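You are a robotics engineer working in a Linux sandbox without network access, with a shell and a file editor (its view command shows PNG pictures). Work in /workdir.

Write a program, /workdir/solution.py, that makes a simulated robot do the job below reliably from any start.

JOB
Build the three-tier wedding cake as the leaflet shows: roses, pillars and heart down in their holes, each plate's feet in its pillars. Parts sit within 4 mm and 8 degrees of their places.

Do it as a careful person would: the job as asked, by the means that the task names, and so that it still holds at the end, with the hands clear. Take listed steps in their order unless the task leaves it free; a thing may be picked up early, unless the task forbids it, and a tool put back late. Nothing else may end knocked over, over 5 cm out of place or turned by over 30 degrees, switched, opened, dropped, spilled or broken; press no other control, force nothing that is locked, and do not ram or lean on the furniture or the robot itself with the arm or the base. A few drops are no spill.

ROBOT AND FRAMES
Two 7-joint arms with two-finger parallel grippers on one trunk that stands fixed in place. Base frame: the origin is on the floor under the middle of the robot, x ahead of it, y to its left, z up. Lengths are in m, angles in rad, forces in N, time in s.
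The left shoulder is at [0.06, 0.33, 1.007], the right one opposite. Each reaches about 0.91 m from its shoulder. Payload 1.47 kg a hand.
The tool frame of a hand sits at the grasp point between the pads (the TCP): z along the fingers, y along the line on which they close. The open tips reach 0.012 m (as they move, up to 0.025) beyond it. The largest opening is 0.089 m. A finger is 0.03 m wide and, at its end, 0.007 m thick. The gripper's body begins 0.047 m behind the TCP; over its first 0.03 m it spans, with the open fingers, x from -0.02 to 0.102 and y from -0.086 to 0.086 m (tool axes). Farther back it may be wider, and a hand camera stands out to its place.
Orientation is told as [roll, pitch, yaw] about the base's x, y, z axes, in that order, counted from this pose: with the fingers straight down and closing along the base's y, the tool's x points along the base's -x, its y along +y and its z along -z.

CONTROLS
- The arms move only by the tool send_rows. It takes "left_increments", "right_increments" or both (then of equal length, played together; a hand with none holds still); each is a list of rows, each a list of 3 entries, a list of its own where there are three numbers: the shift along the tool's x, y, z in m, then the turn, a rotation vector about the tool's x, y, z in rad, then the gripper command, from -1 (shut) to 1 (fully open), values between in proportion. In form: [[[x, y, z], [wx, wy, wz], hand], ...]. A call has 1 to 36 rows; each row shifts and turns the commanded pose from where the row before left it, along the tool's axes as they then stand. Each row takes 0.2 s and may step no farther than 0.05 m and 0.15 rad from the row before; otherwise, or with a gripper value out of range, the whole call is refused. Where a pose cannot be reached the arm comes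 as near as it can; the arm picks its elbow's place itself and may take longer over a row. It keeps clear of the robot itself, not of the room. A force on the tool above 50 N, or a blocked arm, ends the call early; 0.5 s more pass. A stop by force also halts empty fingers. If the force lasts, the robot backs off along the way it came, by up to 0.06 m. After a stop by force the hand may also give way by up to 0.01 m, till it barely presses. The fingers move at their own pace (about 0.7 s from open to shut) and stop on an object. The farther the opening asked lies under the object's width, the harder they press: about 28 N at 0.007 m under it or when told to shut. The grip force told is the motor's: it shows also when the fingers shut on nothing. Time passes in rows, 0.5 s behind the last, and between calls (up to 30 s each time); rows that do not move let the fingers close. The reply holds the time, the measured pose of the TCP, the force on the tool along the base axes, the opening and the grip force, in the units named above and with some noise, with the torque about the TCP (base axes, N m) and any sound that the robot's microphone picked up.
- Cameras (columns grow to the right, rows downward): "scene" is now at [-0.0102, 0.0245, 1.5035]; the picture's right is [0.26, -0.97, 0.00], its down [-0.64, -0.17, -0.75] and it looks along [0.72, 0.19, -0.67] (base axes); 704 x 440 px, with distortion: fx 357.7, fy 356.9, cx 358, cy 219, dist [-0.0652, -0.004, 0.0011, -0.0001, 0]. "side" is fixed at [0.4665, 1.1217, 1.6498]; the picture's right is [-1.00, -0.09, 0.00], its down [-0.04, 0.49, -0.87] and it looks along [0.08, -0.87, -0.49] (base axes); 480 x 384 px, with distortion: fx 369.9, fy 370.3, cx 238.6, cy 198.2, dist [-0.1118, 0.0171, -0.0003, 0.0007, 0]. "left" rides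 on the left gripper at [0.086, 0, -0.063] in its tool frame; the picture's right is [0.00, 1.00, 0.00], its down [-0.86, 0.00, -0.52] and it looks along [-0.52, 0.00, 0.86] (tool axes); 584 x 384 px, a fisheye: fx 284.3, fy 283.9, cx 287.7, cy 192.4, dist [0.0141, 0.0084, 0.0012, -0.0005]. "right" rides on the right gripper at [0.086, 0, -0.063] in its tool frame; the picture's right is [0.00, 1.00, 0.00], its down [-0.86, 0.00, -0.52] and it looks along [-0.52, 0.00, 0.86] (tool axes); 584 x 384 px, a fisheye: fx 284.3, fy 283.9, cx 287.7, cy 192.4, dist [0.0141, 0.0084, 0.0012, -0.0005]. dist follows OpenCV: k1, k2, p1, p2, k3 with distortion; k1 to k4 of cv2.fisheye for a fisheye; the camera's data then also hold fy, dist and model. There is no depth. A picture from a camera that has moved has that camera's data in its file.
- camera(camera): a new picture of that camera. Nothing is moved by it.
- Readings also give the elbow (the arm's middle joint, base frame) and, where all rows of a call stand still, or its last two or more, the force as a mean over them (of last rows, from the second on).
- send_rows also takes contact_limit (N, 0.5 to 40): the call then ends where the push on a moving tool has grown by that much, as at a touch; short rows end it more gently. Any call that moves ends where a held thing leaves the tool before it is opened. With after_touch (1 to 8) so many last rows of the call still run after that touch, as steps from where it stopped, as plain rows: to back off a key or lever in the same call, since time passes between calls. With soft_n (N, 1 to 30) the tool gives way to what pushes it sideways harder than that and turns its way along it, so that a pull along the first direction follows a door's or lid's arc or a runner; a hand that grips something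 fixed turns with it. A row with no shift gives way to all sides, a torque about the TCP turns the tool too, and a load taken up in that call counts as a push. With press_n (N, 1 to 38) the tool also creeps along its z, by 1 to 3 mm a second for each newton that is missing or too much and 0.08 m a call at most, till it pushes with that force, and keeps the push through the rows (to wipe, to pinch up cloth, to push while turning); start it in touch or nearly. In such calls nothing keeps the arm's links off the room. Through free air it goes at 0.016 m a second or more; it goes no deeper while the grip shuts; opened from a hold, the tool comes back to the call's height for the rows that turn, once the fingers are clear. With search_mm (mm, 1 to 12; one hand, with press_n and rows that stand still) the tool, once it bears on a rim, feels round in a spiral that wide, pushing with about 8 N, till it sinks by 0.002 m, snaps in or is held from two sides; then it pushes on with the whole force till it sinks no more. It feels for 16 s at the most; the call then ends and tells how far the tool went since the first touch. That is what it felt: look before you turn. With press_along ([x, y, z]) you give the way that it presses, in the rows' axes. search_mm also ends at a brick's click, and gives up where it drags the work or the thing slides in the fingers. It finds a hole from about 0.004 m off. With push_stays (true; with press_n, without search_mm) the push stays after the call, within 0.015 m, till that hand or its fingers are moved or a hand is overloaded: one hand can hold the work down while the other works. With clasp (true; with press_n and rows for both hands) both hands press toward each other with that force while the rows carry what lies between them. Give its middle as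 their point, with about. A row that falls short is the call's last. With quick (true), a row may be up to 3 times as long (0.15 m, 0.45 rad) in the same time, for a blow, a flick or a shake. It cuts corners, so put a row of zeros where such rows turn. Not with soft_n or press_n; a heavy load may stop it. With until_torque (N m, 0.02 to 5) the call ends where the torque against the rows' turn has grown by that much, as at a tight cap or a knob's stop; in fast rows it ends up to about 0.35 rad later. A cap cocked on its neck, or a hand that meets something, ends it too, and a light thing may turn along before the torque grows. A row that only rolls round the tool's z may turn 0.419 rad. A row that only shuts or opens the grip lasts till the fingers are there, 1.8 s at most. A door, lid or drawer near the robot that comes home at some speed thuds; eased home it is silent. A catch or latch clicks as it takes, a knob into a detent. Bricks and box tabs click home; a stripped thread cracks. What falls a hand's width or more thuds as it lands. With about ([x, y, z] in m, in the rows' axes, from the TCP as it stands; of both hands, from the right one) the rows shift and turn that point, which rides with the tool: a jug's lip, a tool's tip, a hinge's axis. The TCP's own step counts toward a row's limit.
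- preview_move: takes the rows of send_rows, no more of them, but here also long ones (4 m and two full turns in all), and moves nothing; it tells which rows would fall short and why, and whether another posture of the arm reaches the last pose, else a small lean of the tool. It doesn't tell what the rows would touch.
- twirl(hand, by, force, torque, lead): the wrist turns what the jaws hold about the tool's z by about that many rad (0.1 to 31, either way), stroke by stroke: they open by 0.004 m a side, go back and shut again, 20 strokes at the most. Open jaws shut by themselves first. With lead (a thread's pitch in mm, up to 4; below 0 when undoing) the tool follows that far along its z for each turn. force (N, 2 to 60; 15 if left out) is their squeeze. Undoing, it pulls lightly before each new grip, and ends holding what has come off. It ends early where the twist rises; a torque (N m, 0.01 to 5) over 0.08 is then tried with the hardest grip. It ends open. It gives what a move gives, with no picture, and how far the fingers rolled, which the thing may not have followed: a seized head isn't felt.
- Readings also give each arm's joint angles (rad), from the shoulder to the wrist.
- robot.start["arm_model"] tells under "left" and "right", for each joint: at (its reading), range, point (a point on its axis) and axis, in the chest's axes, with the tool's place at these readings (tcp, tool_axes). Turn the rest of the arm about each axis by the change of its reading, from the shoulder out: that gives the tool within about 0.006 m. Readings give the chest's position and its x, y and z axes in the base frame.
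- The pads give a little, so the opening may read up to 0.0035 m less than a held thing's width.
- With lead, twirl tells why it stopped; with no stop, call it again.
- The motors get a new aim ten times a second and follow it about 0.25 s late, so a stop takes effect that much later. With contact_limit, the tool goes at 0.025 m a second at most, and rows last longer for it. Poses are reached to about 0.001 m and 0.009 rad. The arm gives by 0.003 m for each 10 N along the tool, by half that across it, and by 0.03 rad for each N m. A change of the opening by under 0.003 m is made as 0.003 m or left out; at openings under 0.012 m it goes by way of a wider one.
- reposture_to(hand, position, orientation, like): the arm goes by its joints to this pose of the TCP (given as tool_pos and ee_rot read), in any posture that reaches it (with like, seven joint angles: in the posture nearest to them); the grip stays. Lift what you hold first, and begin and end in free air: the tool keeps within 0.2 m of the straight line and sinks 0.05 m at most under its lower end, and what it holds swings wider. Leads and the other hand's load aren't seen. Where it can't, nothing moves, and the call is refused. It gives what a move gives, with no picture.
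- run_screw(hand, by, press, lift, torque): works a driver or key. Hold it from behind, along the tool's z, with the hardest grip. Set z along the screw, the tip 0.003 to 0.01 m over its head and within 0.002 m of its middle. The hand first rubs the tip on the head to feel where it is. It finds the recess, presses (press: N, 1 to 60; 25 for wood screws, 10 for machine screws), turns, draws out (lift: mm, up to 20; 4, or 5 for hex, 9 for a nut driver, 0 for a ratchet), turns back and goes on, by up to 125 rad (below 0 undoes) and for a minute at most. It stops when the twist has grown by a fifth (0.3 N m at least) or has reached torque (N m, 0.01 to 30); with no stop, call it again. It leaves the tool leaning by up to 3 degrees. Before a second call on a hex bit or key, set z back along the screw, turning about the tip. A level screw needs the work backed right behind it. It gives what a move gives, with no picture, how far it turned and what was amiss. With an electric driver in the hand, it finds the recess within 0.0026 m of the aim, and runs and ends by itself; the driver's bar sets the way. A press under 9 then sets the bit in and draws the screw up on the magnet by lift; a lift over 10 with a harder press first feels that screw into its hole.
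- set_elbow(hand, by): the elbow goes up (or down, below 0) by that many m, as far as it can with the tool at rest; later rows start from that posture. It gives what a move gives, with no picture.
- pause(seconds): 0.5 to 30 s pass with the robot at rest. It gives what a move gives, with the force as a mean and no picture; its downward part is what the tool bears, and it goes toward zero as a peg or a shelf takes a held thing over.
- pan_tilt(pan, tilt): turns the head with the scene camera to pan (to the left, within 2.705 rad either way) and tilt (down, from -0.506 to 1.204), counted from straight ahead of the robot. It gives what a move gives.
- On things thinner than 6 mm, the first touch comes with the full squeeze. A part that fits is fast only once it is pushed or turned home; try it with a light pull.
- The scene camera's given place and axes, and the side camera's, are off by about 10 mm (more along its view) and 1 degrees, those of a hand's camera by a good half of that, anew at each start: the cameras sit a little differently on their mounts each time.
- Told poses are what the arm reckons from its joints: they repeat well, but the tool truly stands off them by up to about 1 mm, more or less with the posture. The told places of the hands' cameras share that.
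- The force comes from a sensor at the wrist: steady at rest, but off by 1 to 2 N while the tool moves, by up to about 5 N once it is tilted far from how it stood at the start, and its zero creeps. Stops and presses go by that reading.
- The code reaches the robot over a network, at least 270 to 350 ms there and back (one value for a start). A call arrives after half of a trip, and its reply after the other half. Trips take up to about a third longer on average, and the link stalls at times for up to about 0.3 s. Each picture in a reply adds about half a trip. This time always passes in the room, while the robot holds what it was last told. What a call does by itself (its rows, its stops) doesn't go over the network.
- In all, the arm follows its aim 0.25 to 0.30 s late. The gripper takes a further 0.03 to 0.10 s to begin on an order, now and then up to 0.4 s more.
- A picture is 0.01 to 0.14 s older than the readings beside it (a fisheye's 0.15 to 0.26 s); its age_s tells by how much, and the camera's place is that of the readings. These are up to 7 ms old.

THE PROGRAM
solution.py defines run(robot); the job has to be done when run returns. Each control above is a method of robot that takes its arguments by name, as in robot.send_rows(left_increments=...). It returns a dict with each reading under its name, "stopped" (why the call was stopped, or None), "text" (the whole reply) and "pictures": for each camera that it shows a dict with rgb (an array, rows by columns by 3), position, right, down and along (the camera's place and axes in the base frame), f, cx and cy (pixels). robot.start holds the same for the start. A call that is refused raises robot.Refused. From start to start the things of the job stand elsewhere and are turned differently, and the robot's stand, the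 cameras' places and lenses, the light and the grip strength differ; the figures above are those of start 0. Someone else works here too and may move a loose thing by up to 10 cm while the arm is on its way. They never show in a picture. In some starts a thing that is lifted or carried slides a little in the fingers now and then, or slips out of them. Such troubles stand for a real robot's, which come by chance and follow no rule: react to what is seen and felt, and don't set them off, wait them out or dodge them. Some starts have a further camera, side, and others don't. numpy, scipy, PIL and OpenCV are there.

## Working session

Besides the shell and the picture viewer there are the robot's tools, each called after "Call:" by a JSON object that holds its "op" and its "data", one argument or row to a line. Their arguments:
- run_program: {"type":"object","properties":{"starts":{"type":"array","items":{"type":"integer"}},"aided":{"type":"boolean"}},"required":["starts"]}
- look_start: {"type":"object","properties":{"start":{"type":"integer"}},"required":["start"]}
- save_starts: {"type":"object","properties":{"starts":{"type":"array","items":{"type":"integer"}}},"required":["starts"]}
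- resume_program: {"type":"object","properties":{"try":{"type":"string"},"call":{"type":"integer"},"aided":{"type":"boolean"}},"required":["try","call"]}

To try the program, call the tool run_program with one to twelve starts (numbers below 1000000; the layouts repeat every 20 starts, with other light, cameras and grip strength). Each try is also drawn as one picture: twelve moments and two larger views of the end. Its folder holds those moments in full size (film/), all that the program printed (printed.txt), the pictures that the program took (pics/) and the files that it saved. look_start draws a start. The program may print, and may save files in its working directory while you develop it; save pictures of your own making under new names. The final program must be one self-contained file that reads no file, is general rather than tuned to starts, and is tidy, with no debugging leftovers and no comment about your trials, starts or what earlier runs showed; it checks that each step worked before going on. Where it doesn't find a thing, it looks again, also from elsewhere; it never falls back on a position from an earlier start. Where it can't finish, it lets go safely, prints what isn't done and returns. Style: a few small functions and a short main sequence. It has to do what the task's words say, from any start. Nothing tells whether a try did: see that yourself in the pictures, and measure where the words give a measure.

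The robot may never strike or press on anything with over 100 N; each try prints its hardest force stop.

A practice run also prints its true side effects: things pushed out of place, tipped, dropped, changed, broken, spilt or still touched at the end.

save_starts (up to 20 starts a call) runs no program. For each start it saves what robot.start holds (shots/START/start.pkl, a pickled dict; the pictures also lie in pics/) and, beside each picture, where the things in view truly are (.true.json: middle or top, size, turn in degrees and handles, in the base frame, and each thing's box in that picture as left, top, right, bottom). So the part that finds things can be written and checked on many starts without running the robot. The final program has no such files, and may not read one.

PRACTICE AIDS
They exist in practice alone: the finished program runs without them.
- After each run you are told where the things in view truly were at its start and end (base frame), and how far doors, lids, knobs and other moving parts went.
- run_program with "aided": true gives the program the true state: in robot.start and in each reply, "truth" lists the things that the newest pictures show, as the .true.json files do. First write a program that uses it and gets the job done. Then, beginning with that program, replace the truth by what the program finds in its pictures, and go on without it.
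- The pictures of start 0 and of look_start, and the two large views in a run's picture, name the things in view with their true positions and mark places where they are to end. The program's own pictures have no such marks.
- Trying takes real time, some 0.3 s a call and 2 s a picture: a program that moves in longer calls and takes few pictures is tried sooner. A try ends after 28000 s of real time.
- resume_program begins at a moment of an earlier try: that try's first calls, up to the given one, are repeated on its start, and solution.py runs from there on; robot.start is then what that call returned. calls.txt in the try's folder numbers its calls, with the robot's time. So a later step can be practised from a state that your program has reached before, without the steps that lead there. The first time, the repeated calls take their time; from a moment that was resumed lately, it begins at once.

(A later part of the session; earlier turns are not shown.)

```bash
cd /workdir; cat dev/final_d.py | sed -n 1,520p
```

```text
"""Builds the three-tier wedding cake of the leaflet with two arms and their hand cameras."""
from collections import namedtuple
from contextlib import suppress
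from itertools import combinations, permutations, product

import cv2
import numpy as np
from numpy import radians
from numpy.linalg import norm
from scipy.optimize import least_squares
from scipy.spatial.transform import Rotation

# ---------------------------------------------------------------- the kit

# A peg is anything that stands in a hole. Its heights count from the surface it stands on.
PegKind = namedtuple("PegKind", "name count radius height pin grip colour")
RED = PegKind("red rose", 1, 0.021, 0.028, 0.020, 0.031, "red")
PINK = PegKind("pink rose", 4, 0.016, 0.021, 0.020, 0.029, "pink")
YELLOW = PegKind("yellow rose", 4, 0.0135, 0.017, 0.020, 0.029, "gold")
LONG = PegKind("long pillar", 4, 0.013, 0.066, 0.022, 0.056, "white")
SHORT = PegKind("short pillar", 4, 0.012, 0.046, 0.022, 0.036, "white")
HEART = PegKind("heart", 1, 0.025, 0.054, 0.020, 0.046, "gold")
PEG_KINDS = RED, PINK, YELLOW, HEART, LONG, SHORT

# Radii of the plate, the cake, the rings of rose holes and pillar holes, and the riser it waits on.
TierKind = namedtuple("TierKind", "name height plate cake roses pillars riser centre_hole")
BOTTOM = TierKind("bottom tier", 0.083, 0.120, 0.100, 0.079, 0.052, None, True)
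MIDDLE = TierKind("middle tier", 0.060, 0.085, 0.068, 0.052, 0.036, 0.040, False)
TOP = TierKind("top tier", 0.056, 0.065, 0.048, None, None, 0.026, True)

HOLDER_HEIGHT = 0.023
RISER_HEIGHT = 0.025
PLATE_THICKNESS = 0.004
FOOT_LENGTH = 0.006
SOCKET_RADIUS = 0.007
ROSE_BULGE = np.array([0.0, 0.1, 0.0])  # a bloom's outline is lopsided by this share of its radius
USUAL_WORK_HEIGHT = 0.82  # only starts the search; the true height is measured

UP = np.array([0.0, 0.0, 1.0])
FINGERS_DOWN = np.diag([-1.0, 1.0, -1.0])


class Trouble(Exception):
    """A step did not work."""


def turned(vector):
    return Rotation.from_rotvec(vector).as_matrix()


def turn_of(matrix):
    return Rotation.from_matrix(matrix).as_rotvec()


def level(angle):
    """The level unit vector at this angle from the base's x."""
    return np.array([np.cos(angle), np.sin(angle), 0.0])


def bearing(vector):
    return np.arctan2(vector[1], vector[0])


def nearest_turn(angle, period, near=0.0):
    return near + (angle - near + period / 2) % period - period / 2


def aim(heading, tilt, roll=0.0):
    """Tool axes with the fingers `tilt` from straight down; without roll the camera is on top."""
    ahead = level(heading)
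    z = np.sin(tilt) * ahead - np.cos(tilt) * UP
    y = np.cross(ahead, UP)
    return np.column_stack([np.cross(y, z), y, z]) @ turned([0, 0, roll])


class Peg:
    """A peg that waits in its holder."""

    def __init__(self, kind, at):
        self.kind, self.at, self.yaw = kind, np.array(at, float), 0.0


class Tier:
    """`at` is the middle of the cake's top, `axes` its orientation, `pegs` what is in which hole."""

    def __init__(self, kind, at, yaw):
        self.kind, self.at, self.axes = kind, np.array(at, float), turned(yaw * UP)
        self.pegs, self.placed, self.handled = {}, kind is BOTTOM, False

    def settle(self, seen):
        """Takes over the place and the yaw of a measured copy."""
        self.at, self.axes = seen.at, turned(seen.yaw * UP)

    @property
    def yaw(self):
        return bearing(self.axes[:, 0])

    def ring(self, radius, phase):
        if radius is None:
            return []
        return [self.at + self.axes @ level(phase + i * np.pi / 2) * radius for i in range(4)]

    def rose_holes(self):
        return [self.at] * self.kind.centre_hole + self.ring(self.kind.roses, 0.0)

    def pillar_holes(self):
        return self.ring(self.kind.pillars, np.pi / 4)

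    def holes(self):
        """The places of all holes, and which of them are the wide ones."""
        narrow, wide = self.rose_holes(), self.pillar_holes()
        return np.array(narrow + wide), np.arange(len(narrow + wide)) >= len(narrow)


class Scene:
    """What is known about the table: tiers, pegs and their stands."""

    def __init__(self):
        self.tiers, self.pegs, self.stands = {}, [], []
        self.mat = USUAL_WORK_HEIGHT - BOTTOM.height
        self.unconfirmed = None  # hand, kind, hole and tool axes of a peg that is let go but not yet seen in place

    def is_placed(self, kind):
        return kind in self.tiers and self.tiers[kind].placed

    def is_untouched(self, kind):
        return kind not in self.tiers or not self.tiers[kind].handled

    def left_over(self, kind):
        """How many pegs of this kind are not in the cake yet."""
        return kind.count - sum(list(tier.pegs.values()).count(kind) for tier in self.tiers.values())

    def columns(self, without=None):
        """Everything as upright cylinders, the mat first: rows of x, y, radius, top."""
        rows = [(0.0, 0.0, 9.0, self.mat)] + self.stands
        for tier in self.tiers.values():
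            if tier is not without:
                x, y, z = tier.at
                rows.append((x, y, tier.kind.cake, z))
                rows.append((x, y, tier.kind.plate, z - tier.kind.height + 0.008))
                if tier.handled and not tier.placed:  # it may lean on any side of its riser
                    rows.append((x, y, tier.kind.plate + 0.04, z + 0.02))
                holes = tier.holes()[0]
                rows += [(*holes[number][:2], kind.radius, z + kind.height) for number, kind in tier.pegs.items()]
        rows += [(*peg.at[:2], peg.kind.radius, peg.at[2] + peg.kind.height)
                 for peg in self.pegs if peg is not without]
        return np.array(rows)

    def gaps(self, points, without=None):
        """How far these points stay from each thing."""
        columns = self.columns(without)
        aside = np.hypot(points[:, :1] - columns[:, 0], points[:, 1:2] - columns[:, 1]) - columns[:, 2]
        above = points[:, 2:] - columns[:, 3]
        return np.maximum(aside, above).min(axis=0)


# ---------------------------------------------------------------- the hands

CAMERA_AT = np.array([0.086, 0.0, -0.063])
FINGER_HALF_WIDTH = 0.015
JOINT_STRIDES = (0.6, 0.7), (0.1, 0.2), (0.04, 0.1)  # shorter moves by the joints keep nearer to the straight way


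def tip_length(gap):
    """How far the fingertips reach beyond the TCP."""
    return np.interp(gap, [0.0, 0.03, 0.06, 0.089], [0.024, 0.0245, 0.0205, 0.012])


def box_points(*spans):
    axes = [np.linspace(a, b, int(abs(b - a) / 0.014) + 2) for a, b in spans]
    return np.stack(np.meshgrid(*axes), axis=-1).reshape(-1, 3)


def gripper_points(gap):
    """Points that fill the gripper, its camera and the wrist, in the tool frame."""
    tip, pad, width = tip_length(gap), gap / 2, (-FINGER_HALF_WIDTH, FINGER_HALF_WIDTH)
    half = np.vstack([
        box_points(width, (pad, pad + 0.007), (tip - 0.013, tip)),
        box_points(width, (pad, pad + 0.015), (tip - 0.032, tip - 0.013)),
        box_points(width, (pad, pad + 0.030), (tip - 0.055, tip - 0.034)),
        box_points(width, (0.0, 0.056 + 0.34 * gap), (-0.056, -0.042)),
        box_points((-0.020, 0.020), (0.0, 0.052), (-0.077, -0.047)),
        box_points((-0.038, 0.038), (0.0, 0.045), (-0.230, -0.080)),
        box_points((-0.062, -0.038), (0.0, 0.018), (-0.120, -0.082)),
        box_points((0.040, 0.105), (0.0, 0.020), (-0.085, -0.050))])
    return np.vstack([half, half * [1, -1, 1]])


class Arm:
    """The kinematics of one arm."""

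    PULL = np.array([0.2, 0.2, 0.2, 0.2, 1.0, 0.2, 0.2])  # toward the liked posture; the forearm's roll matters most

    def __init__(self, start, name):
        model = start["arm_model"][name]
        chest, origin = np.array(start["chest axes"]).T, np.array(start["chest position"])
        self.side = 1 if name == "left" else -1
        self.zero, self.limits = np.array(model["at"]), np.array(model["range"])
        self.points = np.array(model["point"]) @ chest.T + origin
        self.axes = np.array(model["axis"]) @ chest.T
        self.axes /= norm(self.axes, axis=1, keepdims=True)
        self.tcp, self.tool = chest @ model["tcp"] + origin, chest @ np.array(model["tool_axes"]).T
        self.shoulder = self.points[0]

    def forward(self, joints):
        """The tool's place and axes, and the Jacobian."""
        rotation, shift, points, axes = np.eye(3), np.zeros(3), [], []
        steps = turned(self.axes * (joints - self.zero)[:, None])
        for point, axis, step in zip(self.points, self.axes, steps):
            points.append(rotation @ point + shift)
            axes.append(rotation @ axis)
            shift, rotation = shift + rotation @ (point - step @ point), rotation @ step
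        tcp, axes = rotation @ self.tcp + shift, np.array(axes)
        return tcp, rotation @ self.tool, np.vstack([np.cross(axes, tcp - points).T, 0.3 * axes.T])

    def posture(self, place, axes, like=None):
        """Joint angles for a pose, by default with the elbow up, or None where it is out of easy reach."""
        roll = 0.8 * abs(axes[2, 1])  # with one finger over the other, this keeps the wrist's motor off the table
        elbow_up = [-self.side * bearing(place - self.shoulder), 0.6, 0, 2.0, roll, -0.3, 0]
        liked = np.array(elbow_up if like is None else like)
        joints = liked.copy()
        for step in range(70):
            tcp, tool, jacobian = self.forward(joints)
            error = np.r_[place - tcp, 0.3 * turn_of(axes @ tool.T)]
            inverse = jacobian.T @ np.linalg.inv(jacobian @ jacobian.T + 1e-4 * np.eye(6))
            change = inverse @ error
            if step < 40:
                change += (np.eye(7) - inverse @ jacobian) @ (self.PULL * (liked - joints))
            elif norm(error) < 1e-4:
                return joints if joints[3] > 0.75 or like is not None else None
            change *= 0.3 / max(0.3, abs(change).max())
            joints = np.clip(joints + change, self.limits[:, 0] + 0.05, self.limits[:, 1] - 0.05)
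        return None


def between(first, second, step, turn):
    """Poses along the straight way from one pose to another, the last one included."""
    shift, twist = second[0] - first[0], turn_of(first[1].T @ second[1])
    count = int(max(norm(shift) / step, norm(twist) / turn)) + 1
    return [(first[0] + shift * part, first[1] @ turned(twist * part))
            for part in np.arange(1, count + 1) / count]


class Hand:
    """One arm with its gripper and camera. A pose is a pair of place and axes."""

    def __init__(self, robot, name, scene):
        self.robot, self.name, self.scene = robot, name, scene
        self.arm = Arm(robot.start, name)
        self.side = self.arm.side
        self.mount = np.zeros(6)  # the camera's shift and turn from where it is told to be
        self.offset = np.zeros(3)  # brings this arm's readings into the scene's frame
        self.white = np.zeros(3)  # the colour of icing in this camera
        self.calibrated = False
        self.load, self.load_points = None, np.zeros((0, 3))
        self.read(robot.start)
        self.goal, self.opening = self.pose, self.gap

    def read(self, reply):
        self.axes = Rotation.from_euler("xyz", reply[self.name + "_ee_rot"]).as_matrix() @ FINGERS_DOWN
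        self.place = self.offset + reply[self.name + "_tool_pos"]
        self.pose = self.place, self.axes
        self.gap = reply[self.name + "_finger_gap"]
        self.force = np.array(reply[self.name + "_force"])
        self.joints = np.array(reply[self.name + "_joint angles"])

    def follow(self, poses, **options):
        """Plays one row for each pose. Returns why the arm stopped early, if it did."""
        grip = float(np.clip(self.opening / 0.0445 - 1, -1, 1))
        for first in range(0, len(poses), 36):
            rows, begun = [], self.goal[0]
            for place, axes in poses[first:first + 36]:
                was_at, was = self.goal
                rows.append([(was.T @ (place - was_at)).tolist(), turn_of(was.T @ axes).tolist(), grip])
                self.goal = place, axes
            reply = self.robot.send_rows(**{self.name + "_increments": rows}, **options)
            self.read(reply)
            if reply["stopped"] and "row's line" in reply["stopped"]:
                line = self.goal[0] - begun
                self.goal = begun + line * (line @ (self.place - begun)) / (line @ line), self.goal[1]
            elif reply["stopped"]:
                self.goal = self.pose
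            if reply["stopped"]:
                return reply["stopped"]
        return None

    def move(self, *poses, step=0.035, turn=0.12):
        """Goes straight from pose to pose and checks that it arrived."""
        way = [row for pair in zip((self.goal,) + poses, poses) for row in between(*pair, step, turn)]
        stopped = self.follow(way)
        if stopped or norm(self.place - poses[-1][0]) > 0.008:
            self.goal = self.pose
            raise Trouble(f"the {self.name} arm did not arrive ({stopped or 'out of reach'})")
        place, axes = self.goal  # rows are relative, so the goal is drawn to the readings lest it drift
        self.goal = (place + self.place) / 2, axes @ turned(turn_of(axes.T @ self.axes) / 2)

    def raised(self, height):
        return self.goal[0] + height * UP, self.goal[1]

    def set_gap(self, opening):
        if opening != self.opening:
            self.opening = opening
            self.follow([self.goal])

    def release(self, opening):
        self.load, self.load_points = None, np.zeros((0, 3))
        self.set_gap(opening)

    def reposture(self, place, axes):
        """Goes to a pose by the joints, into the elbow-up posture."""
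        joints = self.arm.posture(place, axes)
        if joints is None:
            raise Trouble(f"the {self.name} arm cannot reach there")
        angles = Rotation.from_matrix(axes @ FINGERS_DOWN).as_euler("xyz")
        reply = self.robot.reposture_to(hand=self.name, position=(place - self.offset).tolist(),
                                        orientation=angles.tolist(), like=joints.tolist())
        self.read(reply)
        self.goal = (place, axes) if norm(self.place - place) < 0.003 else self.pose
        if reply["stopped"]:
            raise Trouble(f"the {self.name} arm was stopped ({reply['stopped']})")

    def gaps(self, pose, opening, without=None):
        points = np.vstack([gripper_points(opening), self.load_points])
        return self.scene.gaps(pose[0] + points @ pose[1].T, without or self.load)

    def swept(self, first, second, stride):
        """The poses on a way by the joints, or None where it leaves the arm's reach."""
        stops = [self.arm.posture(*first, like=self.joints)]
        stops += [self.arm.posture(*pose) for pose in between(first, second, *stride)]
        if any(joints is None for joints in stops):
            return None
        return [self.arm.forward(joints)[:2] for a, b in zip(stops, stops[1:])
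                for joints in np.linspace(a, b, int(abs(b - a).max() / 0.04) + 2)]

    def route(self, target, stride=None):
        """The lowest pair of poses over here and over the target between which the way is clear.

        The way is straight or, with a stride, one by the joints.
        """
        opening = max(self.opening, self.gap)
        wanted = np.minimum(0.015, np.minimum(*(self.gaps(p, opening) for p in (self.goal, target))) - 0.003)
        low, best = min(self.goal[0][2], target[0][2]), (np.inf, [self.goal, target])
        ways = [[self.goal, target]] + [
            [(np.r_[place[:2] - back * level(bearing(axes[:, 2]))[:2], max(place[2], low + rise)], axes)
             for place, axes in (self.goal, target)]
            for rise, back in product(np.arange(0.03, 0.45, 0.035), (0.0, 0.06))]
        for first, second in ways:
            middle = self.swept(first, second, stride) if stride else between(first, second, 0.015, 0.1)
            if middle:
                poses = between(self.goal, first, 0.015, 1) + middle + between(second, target, 0.015, 1)
                shortfall = max((wanted - self.gaps(pose, opening)).max() for pose in poses)
                if shortfall <= 0:
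                    return first, second
                best = min(best, (shortfall, [first, second]), key=lambda option: option[0])
        return best[1]

    def travel(self, target):
        """Goes to a pose by the joints, so that the wrist never turns over on the way."""
        for stride in JOINT_STRIDES:
            first, second = self.route(target, stride)
            if norm(first[0] - self.goal[0]) > 0.001:
                self.move(first)
            with suppress(self.robot.Refused):
                for pose in between(first, second, *stride):
                    self.reposture(*pose)
                break
        else:
            self.carry(target)
        self.move(target)  # even where nothing is left to go, this lets the arm stop swaying

    def carry(self, target):
        """Goes to a pose slowly and without tilting what it holds."""
        self.move(*self.route(target), target, step=0.015, turn=0.05)

    def unfold(self):
        """Rolls the wrist to the middle of its range: the camera comes to the front."""
        self.move((self.goal[0], turned(-self.joints[6] * self.arm.axes[6]) @ self.goal[1]))

    def rest(self, back_out=0.0):
        """Goes to its own side of the table, clear of everything."""
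        place = np.array([0.66, 0.47 * self.side, self.scene.mat + 0.2])
        if norm(self.place - place) > 0.02:
            if back_out:
                self.move((self.goal[0] - back_out * self.axes[:, 2], self.goal[1]), step=0.01)
            self.travel((place, aim(radians(10) * self.side, radians(60))))

    def heading_to(self, place):
        return bearing(place - self.arm.shoulder)

    def look(self):
        view = View(self.robot.camera(camera=self.name)["pictures"][self.name], self)
        return view


def facing(target, axes, distance, up=10, aside=0):
    """The pose that shows a target so many degrees above and beside the camera's axis."""
    pitch = radians(up) - np.arctan2(0.52, 0.86)
    ray = np.array([np.sin(pitch), np.tan(radians(aside)), np.cos(pitch)])
    return target - axes @ (CAMERA_AT + distance * ray / norm(ray)), axes


# ---------------------------------------------------------------- sight

class View:
    """A picture of a hand's fisheye camera."""

    def __init__(self, picture, hand):
        self.picture, self.hand, self.tool = picture, hand, hand.pose
        self.logs = np.log(picture["rgb"].astype(np.float32) + 4)
        self.told = Rotation.from_matrix(np.c_[picture["right"], picture["down"], picture["along"]]).as_matrix()

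    def camera(self, mount=None):
        mount = self.hand.mount if mount is None else mount
        return self.hand.offset + self.picture["position"] + self.told @ mount[:3], self.told @ turned(mount[3:])

    def pixels(self, points, mount=None):
        origin, axes = self.camera(mount)
        local, picture = (points - origin) @ axes, self.picture
        aside = np.hypot(local[..., 0], local[..., 1]) + 1e-9
        angle = np.arctan2(aside, local[..., 2])
        scale = angle * np.polyval(np.r_[picture["dist"][::-1], 1.0], angle ** 2) / aside
        return local[..., :2] * scale[..., None] * [picture["f"], picture["fy"]] + [picture["cx"], picture["cy"]]

    def colours(self, points):
        """Log colours at a grid of points, counted from the icing's; black outside the picture."""
        pixels = self.pixels(points).astype(np.float32)
        return cv2.remap(self.logs, pixels, None, cv2.INTER_LINEAR, borderValue=(1.4,) * 3) - self.hand.white


def grid(centre, half, cell, axes=np.eye(3)):
    """Points of a rectangle in the plane of the first two axes."""
    u, v = (np.arange(-int(h / cell), int(h / cell) + 1) * cell for h in np.broadcast_to(half, 2))
    return centre + u[:, None, None] * axes[:, 0] + v[None, :, None] * axes[:, 1]


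def brightness(colours):
    return np.exp(colours.mean(axis=-1)).astype(np.float32)


def likeness(colours, name):
    """From 0 to 1: how much each point has the named colour."""
    red, gold, light = colours[..., 0] - colours[..., 1], colours[..., 1] - colours[..., 2], colours[..., 1]
    limits = {"red": [(red - 0.7) / 0.2],
              "pink": [(red - 0.2) / 0.2, (0.8 - red) / 0.1, (0.05 - gold) / 0.1, (-0.85 - light) / 0.2],
              "petal": [(red - 0.2) / 0.25, (0.1 - gold) / 0.1],
              "gold": [(gold - 0.32) / 0.2],
              "white": [(light + 0.4) / 0.7, (0.1 - gold) / 0.06, (0.1 - red) / 0.06]}[name]
    return np.clip(np.min(limits, axis=0) + 0.5, 0, 1).astype(np.float32)


def ring_mean(image, inner, outer, cell):
    """At each point, the image's mean over a ring around it."""
    reach = int(outer / cell) + 1
    radius = np.hypot(*np.mgrid[-reach:reach + 1, -reach:reach + 1]) * cell
    kernel = np.clip(np.minimum(outer - radius, radius - inner if inner else cell) / cell + 0.5, 0, 1)
    return cv2.filter2D(image, -1, kernel / kernel.sum())


def peak(score, points):
    """The highest score and its place."""
    index = np.unravel_index(score.argmax(), score.shape)
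    return score[index], points[index]


def dark_spots(view, points):
    """Round dark spots on icing within a grid of points: their places, and which are wide."""
    cell = norm(points[1, 0] - points[0, 0])
    image = brightness(view.colours(points))
    kernel = np.ones((int(0.02 / cell) | 1,) * 2)
    ground = cv2.morphologyEx(cv2.GaussianBlur(image, (0, 0), 0.0005 / cell), cv2.MORPH_CLOSE, kernel)
    excess = 0.78 - image / ground
    count, labels, stats, _ = cv2.connectedComponentsWithStats((excess > 0).astype(np.uint8))
    places, wide = [], []
    for label in range(1, count):
        left, top, width, height, area = stats[label]
        window = np.s_[top:top + height, left:left + width]
        diameter = 2 * cell * np.sqrt(area / np.pi)
        if (0.004 < diameter < 0.02 and 0.6 < width / height < 1.6 and area > 0.62 * width * height
                and ground[window].min() > 0.45 * np.percentile(ground, 95)):
            weight = np.minimum(excess[window], 0.15) * (labels[window] == label)
            places.append(np.tensordot(weight, points[window], 2) / weight.sum())
            wide.append(diameter > 0.0108)
    return np.reshape(places, (-1, 3)), np.array(wide, bool)


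def table_grid(height, cell):
    """Points over all that the arms can reach in front of the robot."""
    return grid(np.array([0.76, 0.0, height]), (0.26, 0.62), cell)


def search_tier(view, kind, points, near_yaw=0.0, needed=6):
    """Finds a tier by so many holes of its pattern, seen anywhere near the height of these points."""
    places, wide = dark_spots(view, points)
    spots = places[:, 0] + 1j * places[:, 1]
    holes = Tier(kind, np.zeros(3), 0.0).holes()[0]
    model = holes[:, 0] + 1j * holes[:, 1]
    best = needed - 1, None, None
    for first, second in permutations(spots[wide], 2):
        factor = (second - first) / (model[-1] - model[-2])
        centre = first - factor * model[-2]
        if 0.87 < abs(factor) < 1.15:
            hits = (abs(centre + factor * model[:, None] - spots).min(axis=1) < 0.004).sum()
            best = max(best, (hits, centre, factor), key=lambda item: item[0])
    _, centre, factor = best
    if centre is None:
        return None
    origin = view.camera()[0]
    seen = np.array([centre.real, centre.imag, points[0, 0, 2]])
    return Tier(kind, origin + (seen - origin) / abs(factor), nearest_turn(np.angle(factor), np.pi / 2, near_yaw))


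def sight_holes(view, tier, within=0.006):
    """The tier's holes that show near where they are expected: (view, number, pixel) for each."""
    places, wide = dark_spots(view, grid(tier.at, tier.kind.cake + within, 0.0004, tier.axes))
    sightings = []
    for number, (hole, is_wide) in enumerate(zip(*tier.holes())):
        away = norm(places - hole, axis=1) + (wide != is_wide)
        if len(away) and away.min() < within:
            sightings.append((view, number, view.pixels(places[away.argmin()])))
    return sightings
```

```bash
cd /workdir; cat dev/final_d.py | sed -n 520,960p
```

```text
    return sightings


def shifted(tier, change):
    """A copy of the tier, shifted and turned by six numbers."""
    copy = Tier(tier.kind, tier.at + change[:3], 0.0)
    copy.axes = turned(change[3:]) @ tier.axes
    return copy


def misfit(tier, sightings):
    holes = tier.holes()[0]
    return np.concatenate([view.pixels(holes[number]) - pixel for view, number, pixel in sightings])


def fit_tier(tier, sightings, freedom):
    """The tier's pose that fits the sightings; `freedom` is how unsure each of the six numbers is."""
    def errors(change):
        return np.r_[misfit(shifted(tier, change * freedom), sightings) / 0.4, change]

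    return shifted(tier, least_squares(errors, np.zeros(6), loss="soft_l1").x * freedom)


def search_fingertips(view, points):
    """The point of a grid across and along the shut fingers where their dark bar ends."""
    across, along = np.mgrid[-20:21, -48:49] * norm(points[1, 0] - points[0, 0])
    bar = (abs(across) < 0.0045) * (along < 0) * np.exp(along / 0.015)
    ahead = (abs(across) < 0.0045) & (along > 0) & (along < 0.002)
    beside = (abs(abs(across) - 0.008) < 0.0012) & (abs(along + 0.003) < 0.003)
    kernel = bar / bar.sum() - ahead / ahead.sum() / 2 - beside / beside.sum() / 2
    dark = (brightness(view.colours(points)) < 0.55).astype(np.float32)
    value, place = peak(cv2.filter2D(dark, -1, kernel, borderType=cv2.BORDER_CONSTANT), points)
    if value < 0.6:
        raise Trouble(f"the {view.hand.name} fingertips do not show")
    return place


def sight_fingertips(view):
    """The pixel of the middle of the shut fingers' front edge, seen against icing, and its place."""
    place, axes = view.tool
    tip, cell, plane = place + axes @ [FINGER_HALF_WIDTH, 0, tip_length(0)], 0.0002, axes[:, [1, 2, 0]]
    points = grid(search_fingertips(view, grid(tip, (0.02, 0.035), 0.0005, plane)), (0.009, 0.004), cell, plane)
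    image = brightness(view.colours(points))
    dark = np.clip((np.percentile(image, 85) - image) / np.ptp(np.percentile(image, [15, 85])) * 2 - 0.5, 0, 1)
    across = dark[:, :12].mean(axis=1)
    middle = np.average(np.arange(len(across)), weights=across)
    length = dark[np.add.outer([-22, 14], np.arange(9)).ravel() + int(middle)].mean(axis=0).sum()
    return view.pixels(points[0, 0] + cell * (middle * axes[:, 1] + (length - 0.5) * axes[:, 2])), tip


def fit_mount(findings, last):
    """The camera's mounting and the level tier's pose that the (view, tier) pairs and the fingertips agree on.

    What they disagree by is counted at the tool, where the arm's readings are a little off in each posture.
    """
    (pixel, tip), rough = sight_fingertips(last), findings[-1][1]

    def errors(x):
        rows = [x[:3] / 0.005, x[3:6] / radians(0.45), (last.pixels(tip, x[:6]) - pixel) / 0.3]
        for view, seen in findings:
            (told_at, told), (origin, axes) = view.camera(), view.camera(x[:6])
            place = origin + axes @ told.T @ (seen.at - told_at)
            twist = turn_of(axes @ told.T @ seen.axes @ turned(-x[9] * UP))
            rows += [(place - x[6:9] + np.cross(twist, view.tool[0] - place)) / 0.0006, twist / radians(0.15)]
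        return np.concatenate(rows)

    fit = least_squares(errors, np.r_[np.zeros(6), rough.at, rough.yaw], x_scale=0.001)
    return fit.x[:6], Tier(rough.kind, fit.x[6:9], fit.x[9])


def mark_height(kind):
    """The height at which a peg is looked for."""
    return kind.height * (1.0 if kind.colour == "white" else 0.75)


def heart_score(view, points):
    """How well the heart, facing the robot, shows: gold within its outline and none around it."""
    across, score = np.arange(-24, 25) * norm(points[1, 0] - points[0, 0]), 0.0
    for rise, half_width in ((-0.020, 0.012), (0.0, 0.022), (0.034, 0.0)):
        inside, outside = abs(across) < half_width, abs(across) > 1.3 * half_width
        kernel = inside / max(1, inside.sum()) - 0.7 * outside / outside.sum()
        score = score + cv2.filter2D(likeness(view.colours(points + rise * UP), "gold"), -1, kernel[None]) / 2
    return cv2.blur(score, (7, 1))


def peg_score(view, kind, points):
    """Up to 1: how well a standing peg of this kind shows at each point."""
    if kind is HEART:
        return heart_score(view, points)
    cell, radius = norm(points[1, 0] - points[0, 0]), kind.radius
    image = likeness(view.colours(points), kind.colour)
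    if kind.colour == "white":
        dark = ring_mean(image, 0, 0.006, cell) + ring_mean(image, radius + 0.001, radius + 0.004, cell)
        return ring_mean(image, 0.0075, radius - 0.001, cell) - dark / 2
    return ring_mean(image, 0, 0.85 * radius, cell) - ring_mean(image, 1.25 * radius, 1.7 * radius, cell)


def search_pegs(views, kind, seat, count, taken):
    """Up to `count` standing pegs that two views agree on, away from the (place, radius) pairs taken."""
    points = table_grid(seat + mark_height(kind), 0.0015)
    score = np.sort([peg_score(view, kind, points) for view in views], axis=0)[-2]
    found = []
    for _ in range(count):
        for place, radius in taken + [(peg.at, 0.02) for peg in found]:
            score[norm(points[..., :2] - place[:2], axis=-1) < radius + 0.01] = 0
        value, place = peak(score, points)
        if value > 0.35:
            found.append(Peg(kind, np.r_[place[:2], seat]))
    return found


def circle_score(view, points, radii):
    """Up to 1: how well edges run along circles of these radii around each point."""
    cell = norm(points[1, 0] - points[0, 0])
    image = cv2.GaussianBlur(view.colours(points).mean(axis=-1).astype(np.float32), (0, 0), 0.0005 / cell)
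    slope = np.tensordot([1, 1j], np.gradient(image, cell), 1)
    edges = slope ** 2 / (abs(slope) ** 2 + 35.0 ** 2)
    reach = int(max(radii) / cell) + 4
    around = np.tensordot([1, 1j], np.mgrid[-reach:reach + 1, -reach:reach + 1], 1) * cell
    rings = [np.exp(-((abs(around) - radius) / 0.0004) ** 2) for radius in radii]
    kernel = np.mean([ring / ring.sum() for ring in rings], axis=0) * np.exp(2j * np.angle(around))
    return sum(cv2.filter2D(part(edges).copy(), -1, part(kernel).copy()) for part in (np.real, np.imag))


def socket_score(view, kind, points):
    """How well a pillar's top with its socket shows at each point."""
    return circle_score(view, points, (SOCKET_RADIUS - 0.001, SOCKET_RADIUS, kind.radius - 0.0003))


def centre_peg(view, kind, near):
    """The exact place and yaw of a peg seen from above, or None if it doesn't stand there."""
    height, cell = mark_height(kind), 0.0002
    points = grid(near + height * UP, kind.radius + 0.016, cell)
    away = norm(points[..., :2] - near[:2], axis=-1)
    if kind.colour == "white":
        value, place = peak(socket_score(view, kind, points) * (away < 0.012), points)
        return (place - height * UP, 0.0) if value > 0.42 else None
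    image = likeness(view.colours(points), "gold" if kind.colour == "gold" else "petal")
    outlines = cv2.findContours((cv2.blur(image, (5, 5)) > 0.5).astype(np.uint8),
                                cv2.RETR_EXTERNAL, cv2.CHAIN_APPROX_SIMPLE)[0]
    mask = np.zeros(image.shape, np.uint8)
    cv2.drawContours(mask, sorted(outlines, key=cv2.contourArea)[-1:], -1, 1, cv2.FILLED)
    spots = points[mask > 0] - height * UP
    share = len(spots) * cell ** 2 / (np.pi * kind.radius ** 2)
    if kind is HEART:
        return centre_heart(spots) if 0.12 < share < 0.45 else None
    return (spots.mean(axis=0) - kind.radius * ROSE_BULGE, 0.0) if 0.55 < share < 1.25 else None


def centre_heart(spots):
    """The heart's place and the way it faces, from the points of its two lobes."""
    lobes = spots[norm(spots - spots.mean(axis=0), axis=1) > 0.012]
    middle = lobes.mean(axis=0)
    wide = np.linalg.svd(lobes - middle, full_matrices=False)[2][0]
    middle += wide * np.percentile((lobes - middle) @ wide, [2, 98]).mean()
    return middle, nearest_turn(bearing(wide) + np.pi / 2, np.pi)


def lone_holes(view, height):
    """The narrow holes at this height that have nothing but icing around them."""
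    places, wide = dark_spots(view, table_grid(height, 0.001))
    for place in places[~wide]:
        points = grid(place, 0.036, 0.001)
        around = abs(norm(points - place, axis=-1) - 0.023) < 0.013
        if (likeness(view.colours(points), "white")[around] > 0.3).mean() > 0.97:
            yield place


def search_top_tier(views, height, others):
    """Finds the top tier by its single hole, which two views have to agree on."""
    found = [place for view in views for place in lone_holes(view, height)
             if all(norm((place - other.at)[:2]) > other.kind.cake + 0.02 for other in others)]
    pair = min(combinations(found, 2), key=lambda pair: norm(pair[0] - pair[1]), default=None)
    if pair is None or norm(pair[0] - pair[1]) > 0.005:
        return None
    return Tier(TOP, np.mean(pair, axis=0), others[0].yaw)


def outline_score(view, tier):
    """How well white ends at the outlines of a tier's top and plate."""
    kind, around = tier.kind, np.array([level(angle) for angle in radians(np.arange(0, 360, 10))])
    rings = np.array([around * (radius + margin) - depth * UP for margin in (-0.004, 0.004)
                      for radius, depth in ((kind.cake, 0.003), (kind.plate, kind.height - 0.002))])
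    return likeness(view.colours(tier.at + rings @ tier.axes.T), "white").mean(axis=1) @ [1, 1, -1, -1]


def garland_yaw(view, tier):
    """A tier's yaw from the eight swags of its garland: the one nearest to the yaw known so far."""
    origin = tier.axes.T @ (view.camera()[0] - tier.at)
    angles = bearing(origin) + radians(np.arange(-45, 45, 0.5))
    depths = np.arange(0.005, 0.034, 0.0003)
    around = np.array([level(angle) for angle in angles]) * (tier.kind.cake + 0.001)
    colours = view.colours(tier.at + (around[:, None] - depths[:, None] * UP) @ tier.axes.T)
    gold = np.clip(colours[..., 1] - colours[..., 2] - 0.1, 0, None) ** 2 + 1e-9
    sag = gold @ depths / gold.sum(axis=1)
    wave = np.mean((sag.mean() - sag) * np.exp(8j * angles))
    return tier.yaw + (np.angle(wave) / 8 if abs(wave) > 0.001 else 0.0)


# ---------------------------------------------------------------- survey

def overview(hand, attempt):
    """Three pictures of the hand's half of the table, from other places at each attempt."""
    views, shift = [], (0.0, 0.0, 0.0) if attempt == 0 else 0.035 * level(2.4 * attempt) + 0.02 * UP
    for x, y, heading in ((0.60, 0.42, 0), (0.58, 0.29, 0), (0.57, 0.15, -10)):
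        place = np.array([x, y * hand.side, USUAL_WORK_HEIGHT + 0.15]) + shift
        hand.travel((place, aim(radians(heading) * hand.side, radians(57))))
        views.append(hand.look())
    return views


def first_found(findings, name):
    found = next(filter(None, findings), None)
    if found is None:
        raise Trouble(f"the {name} was not found")
    return found


def circle_tier(hand, tier):
    """Pictures of the bottom tier from several sides; the last shows the fingertips against its icing."""
    heading = hand.heading_to(tier.at)
    poses = [facing(tier.at, aim(heading, radians(tilt), radians(roll) * hand.side), distance, up, aside * hand.side)
             for tilt, roll, distance, up, aside in ((55, 0, 0.27, 8, 28), (60, 35, 0.23, 8, 0), (60, -35, 0.23, 8, 0),
                                                     (75, 0, 0.26, 0, 0), (55, 0, 0.27, 8, -28))]
    poses.append(facing(tier.at - 0.035 * tier.axes[:, 0], aim(tier.yaw, radians(60)), 0.19, up=-8))
    hand.travel(poses[0])
    views = [hand.look()]
    for pose in poses[1:]:
        hand.move(pose)
        views.append(hand.look())
    hand.move(hand.raised(0.04))
    return views


def locate_freely(view, near):
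    """The bottom tier's whole pose from one view alone, or None where too few of its holes show."""
    rough = search_tier(view, BOTTOM, grid(near.at, 0.14, 0.001), near.yaw)
    sightings = sight_holes(view, rough) if rough else []
    return fit_tier(rough, sightings, np.repeat([0.05, 0.1], 3)) if len(sightings) >= 6 else None


def track_bottom(bottom, seen, noise):
    """Takes over where the bottom tier is seen, if it has been moved by more than the noise."""
    if norm((seen.at - bottom.at)[:2]) > noise and abs(seen.at[2] - bottom.at[2]) < 0.01:
        bottom.settle(Tier(BOTTOM, np.r_[seen.at[:2], bottom.at[2]], seen.yaw))


def calibrate(hand, views):
    """Learns the camera's mounting and the arm's offset from the bottom tier's holes and the fingertips."""
    scene, points = hand.scene, table_grid(USUAL_WORK_HEIGHT, 0.001)
    tier = first_found((search_tier(view, BOTTOM, points) for view in views[::-1]), BOTTOM.name)
    views = views + circle_tier(hand, tier)
    hand.white += np.median(views[-1].colours(grid(tier.at + 0.03 * tier.axes[:, 0], 0.03, 0.002)), axis=(0, 1))
    for _ in range(2):  # the fingertips are measured better once the mounting is roughly known
        findings = [(view, seen) for view in views if (seen := locate_freely(view, tier))]
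        if len(findings) < 4:
            raise Trouble(f"the {hand.name} camera could not be calibrated")
        hand.mount, tier = fit_mount(findings, views[-1])
    bottom = scene.tiers.setdefault(BOTTOM, tier)
    track_bottom(bottom, tier, 0.01)
    hand.offset, hand.calibrated = bottom.at - tier.at, True
    hand.goal, scene.mat = (hand.goal[0] + hand.offset, hand.goal[1]), bottom.at[2] - BOTTOM.height


def find_tiers(views, scene):
    """Finds the tiers that no hand has moved yet."""
    bottom, riser_top = scene.tiers[BOTTOM], scene.mat + RISER_HEIGHT
    empty = min(6, len(bottom.holes()[0]) - len(bottom.pegs))
    if empty > 2:
        points = table_grid(bottom.at[2], 0.001)
        findings = (search_tier(view, BOTTOM, points, bottom.yaw, empty) for view in views[::-1])
        track_bottom(bottom, next(filter(None, findings), bottom), 0.005)
    if scene.is_untouched(MIDDLE):
        points = table_grid(riser_top + MIDDLE.height, 0.001)
        findings = (search_tier(view, MIDDLE, points, bottom.yaw) for view in views)
        scene.tiers[MIDDLE] = first_found(findings, MIDDLE.name)
        scene.tiers[MIDDLE].at[2] = riser_top + MIDDLE.height
    if scene.is_untouched(TOP):
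        others = [bottom, scene.tiers[MIDDLE]]
        scene.tiers[TOP] = first_found([search_top_tier(views, riser_top + TOP.height, others)], TOP.name)
    scene.stands += [(*tier.at[:2], tier.kind.riser, riser_top) for tier in scene.tiers.values() if not tier.placed]


def find_pegs(views, scene):
    """Finds the pegs that still stand in their holders."""
    seat, scene.pegs = scene.mat + HOLDER_HEIGHT, []
    for kind in PEG_KINDS:
        taken = [(t.at, t.kind.cake) for t in scene.tiers.values()] + [(p.at, p.kind.radius) for p in scene.pegs]
        scene.pegs += search_pegs(views, kind, seat, scene.left_over(kind), taken)
    scene.stands += [(*peg.at[:2], 0.038, seat) for peg in scene.pegs]


def survey(hands, scene, attempt):
    """Looks over the table with both hands and finds all that is not yet built in."""
    views = []
    for hand in hands:
        hand.set_gap(0.0)
        if attempt == 0:
            hand.unfold()
    for hand in hands:
        views += overview(hand, attempt)
        if not hand.calibrated:
            calibrate(hand, views[-3:])
        hand.rest()
    find_tiers(views, scene)
    find_pegs(views, scene)


# ---------------------------------------------------------------- pegs

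PEG_AHEAD = 0.011  # a peg is held this far ahead of the TCP, at the fingers' lowest corner


def peg_pose(kind, seat, axes):
    return seat + kind.grip * UP - PEG_AHEAD * level(bearing(axes[:, 2])), axes


def peg_gap(kind):
    return 2 * kind.radius + 0.011


def nearer_first(hands, place):
    return sorted(hands, key=lambda hand: norm(place - hand.arm.shoulder))


def grip_options(hand, peg, seat, tilt, headings):
    """Cost and heading of each way to hold a peg at a seat that leaves room for the open fingers."""
    for heading in headings:
        room = hand.gaps(peg_pose(peg.kind, seat, aim(heading, tilt)), peg_gap(peg.kind), peg).min()
        if room > 0.001:
            yield 100 * max(0.0, 0.008 - room) + (heading - hand.heading_to(seat)) ** 2, heading


def plan_grip(hands, peg, hole, yaw):
    """Chooses the hand and the tool's axes for taking a peg and for putting it in, unturned if there is room."""
    def cost(pick, put):  # a pillar is gripped square to the kit, lest it roll between the pads
        return 10 * abs(put - pick) + 40 * (pick - yaw) ** 2 * (peg.kind in (LONG, SHORT))

    picks, puts = ([peg.yaw], [yaw]) if peg.kind is HEART else [yaw + radians(np.arange(-60, 61, 3))] * 2
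    for hand, tilt in product(nearer_first(hands, peg.at), radians((57, 52, 62, 47))):
        pairs = product(grip_options(hand, peg, peg.at, tilt, picks), grip_options(hand, peg, hole, tilt, puts))
        for _, pick, put in sorted((a + b + cost(pick, put), pick, put) for (a, pick), (b, put) in pairs)[:12]:
            poses = peg_pose(peg.kind, peg.at, aim(pick, tilt)), peg_pose(peg.kind, hole, aim(put, tilt))
            if all(hand.arm.posture(*pose) is not None for pose in poses):
                return hand, aim(pick, tilt), aim(put, tilt)
    raise Trouble(f"no hand can bring the {peg.kind.name} to its hole")


def above(hand, kind, seat, axes):
    """The pose with the fingers clear of a peg and the camera straight over it, or short of it at the end of reach."""
    camera = axes @ (CAMERA_AT + [-0.86 * hand.mount[1] - 0.52 * hand.mount[2], hand.mount[0], 0])
    place = seat + (kind.height + 0.038) * UP - camera * [1, 1, 0]
    if hand.arm.posture(place, axes) is None:
        place[:2] = peg_pose(kind, seat, axes)[0][:2]
    return place, axes


def hover_over(hand, kind, seat, axes):
    hand.travel(above(hand, kind, seat, axes))
    hand.set_gap(peg_gap(kind))


def look_for_peg(hand, kind, near, axes):
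    """The place and yaw of a peg seen from above, at a second look from higher up if need be."""
    place, _ = above(hand, kind, near, axes)
    for rise in (0.0, 0.025):
        if norm(place + rise * UP - hand.goal[0]) > 0.002:
            hand.move((np.r_[hand.goal[0][:2], place[2] + rise], axes), (place + rise * UP, axes), step=0.012)
        found = centre_peg(hand.look(), kind, near)
        if found:
            return found
    raise Trouble(f"the {kind.name} does not stand where it should")


def holds(hand, kind):
    return abs(hand.gap - 2 * kind.radius) < 0.006


def take_peg(hand, peg, axes):
    """Looks at the peg from above, grips it and draws it out. Returns its seat in the tool frame."""
    kind = peg.kind
    hover_over(hand, kind, peg.at, axes)
    peg.at, peg.yaw = look_for_peg(hand, kind, peg.at, axes)
    axes = axes if kind is not HEART else turned((peg.yaw - bearing(axes[:, 2])) * UP) @ axes
    place, _ = peg_pose(kind, peg.at, axes)
    hand.move((np.r_[place[:2], hand.goal[0][2] - 0.005], axes), (place, axes), step=0.012)
    hand.set_gap(0.0)
    if not holds(hand, kind):
        raise Trouble(f"the {kind.name} was not gripped")
    seat = hand.axes.T @ (peg.at - hand.place) * [1, 0, 1]
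    hand.load = peg
    hand.load_points = seat + box_points((-0.008, 0.008), (-0.008, 0.008), (-kind.pin, 0.0)) @ axes
    hand.move(hand.raised(kind.pin + 0.012), step=0.01)
    return seat


def sight_hole(hand, tier, number, seat, axes):
    """Brings the held peg before a hole of the tier and returns where that hole is seen."""
    seated = tier.holes()[0][number] - axes @ seat
    start = seated - 0.075 * level(bearing(axes[:, 2]))
    rise = next(rise for rise in np.arange(hand.load.kind.pin + 0.012, 0.5, 0.005) if all(
        hand.gaps((place + rise * UP, axes), hand.gap).min() > 0.01 for place in np.linspace(start, seated, 6)))
    hand.travel((start + rise * UP, axes))
    view = hand.look()
    findings = ([s for s in sight_holes(view, tier, within) if s[1] not in tier.pegs] for within in (0.006, 0.014))
    sightings = first_found(findings, f"hole in the {tier.kind.name}")
    seen = fit_tier(tier, sightings, np.array([0.005, 0.005, 0.0005, 1e-4, 1e-4, 0.01]))
    return seen.holes()[0][number]


def probe_offsets():
    """Places to try around a hole, nearest first."""
    rings = ((0.0, 1), (0.003, 6), (0.0057, 12), (0.0084, 18))
    return [radius * level(2 * np.pi * (i / count - 0.25)) for radius, count in rings for i in range(count)]


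def push_peg(hand, kind, seated):
    """Lowers the held peg, yielding to the hole's chamfer. Returns how far it stays short of its seat."""
    (place, axes), free, short = seated, hand.force, kind.pin
    for limit in (2.5, 4.0, 5.0, 5.0, 5.0):
        hand.follow(between(hand.goal, (place - 0.001 * UP, axes), 0.0015, 1), contact_limit=limit)
        gain, short = short - (hand.place[2] - place[2]), hand.place[2] - place[2]
        if short < 0.005 or gain < (0.002 if limit < 3 else 0.0005):
            break
        push = (hand.force - free) * [1, 1, 0]
        give = 0.0006 * push / max(1.0, norm(push) / 1.5)
        place = place + give
        hand.follow([(hand.goal[0] + give, axes)])
    return short


def insert_peg(hand, kind, seated):
    """Brings the held peg down into its hole, feeling around where it meets the rim, and lets go."""
    place, axes = seated
    for offset in probe_offsets():
        over = place + offset + (kind.pin + 0.005) * UP
        height = max(over[2], hand.goal[0][2] - 0.001)
        hand.move((np.r_[hand.goal[0][:2], height], axes), (np.r_[over[:2], height], axes), (over, axes), step=0.02)
        short = push_peg(hand, kind, (place + offset, axes))
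        if not holds(hand, kind):
            raise Trouble(f"the {kind.name} slipped out of the fingers")
```

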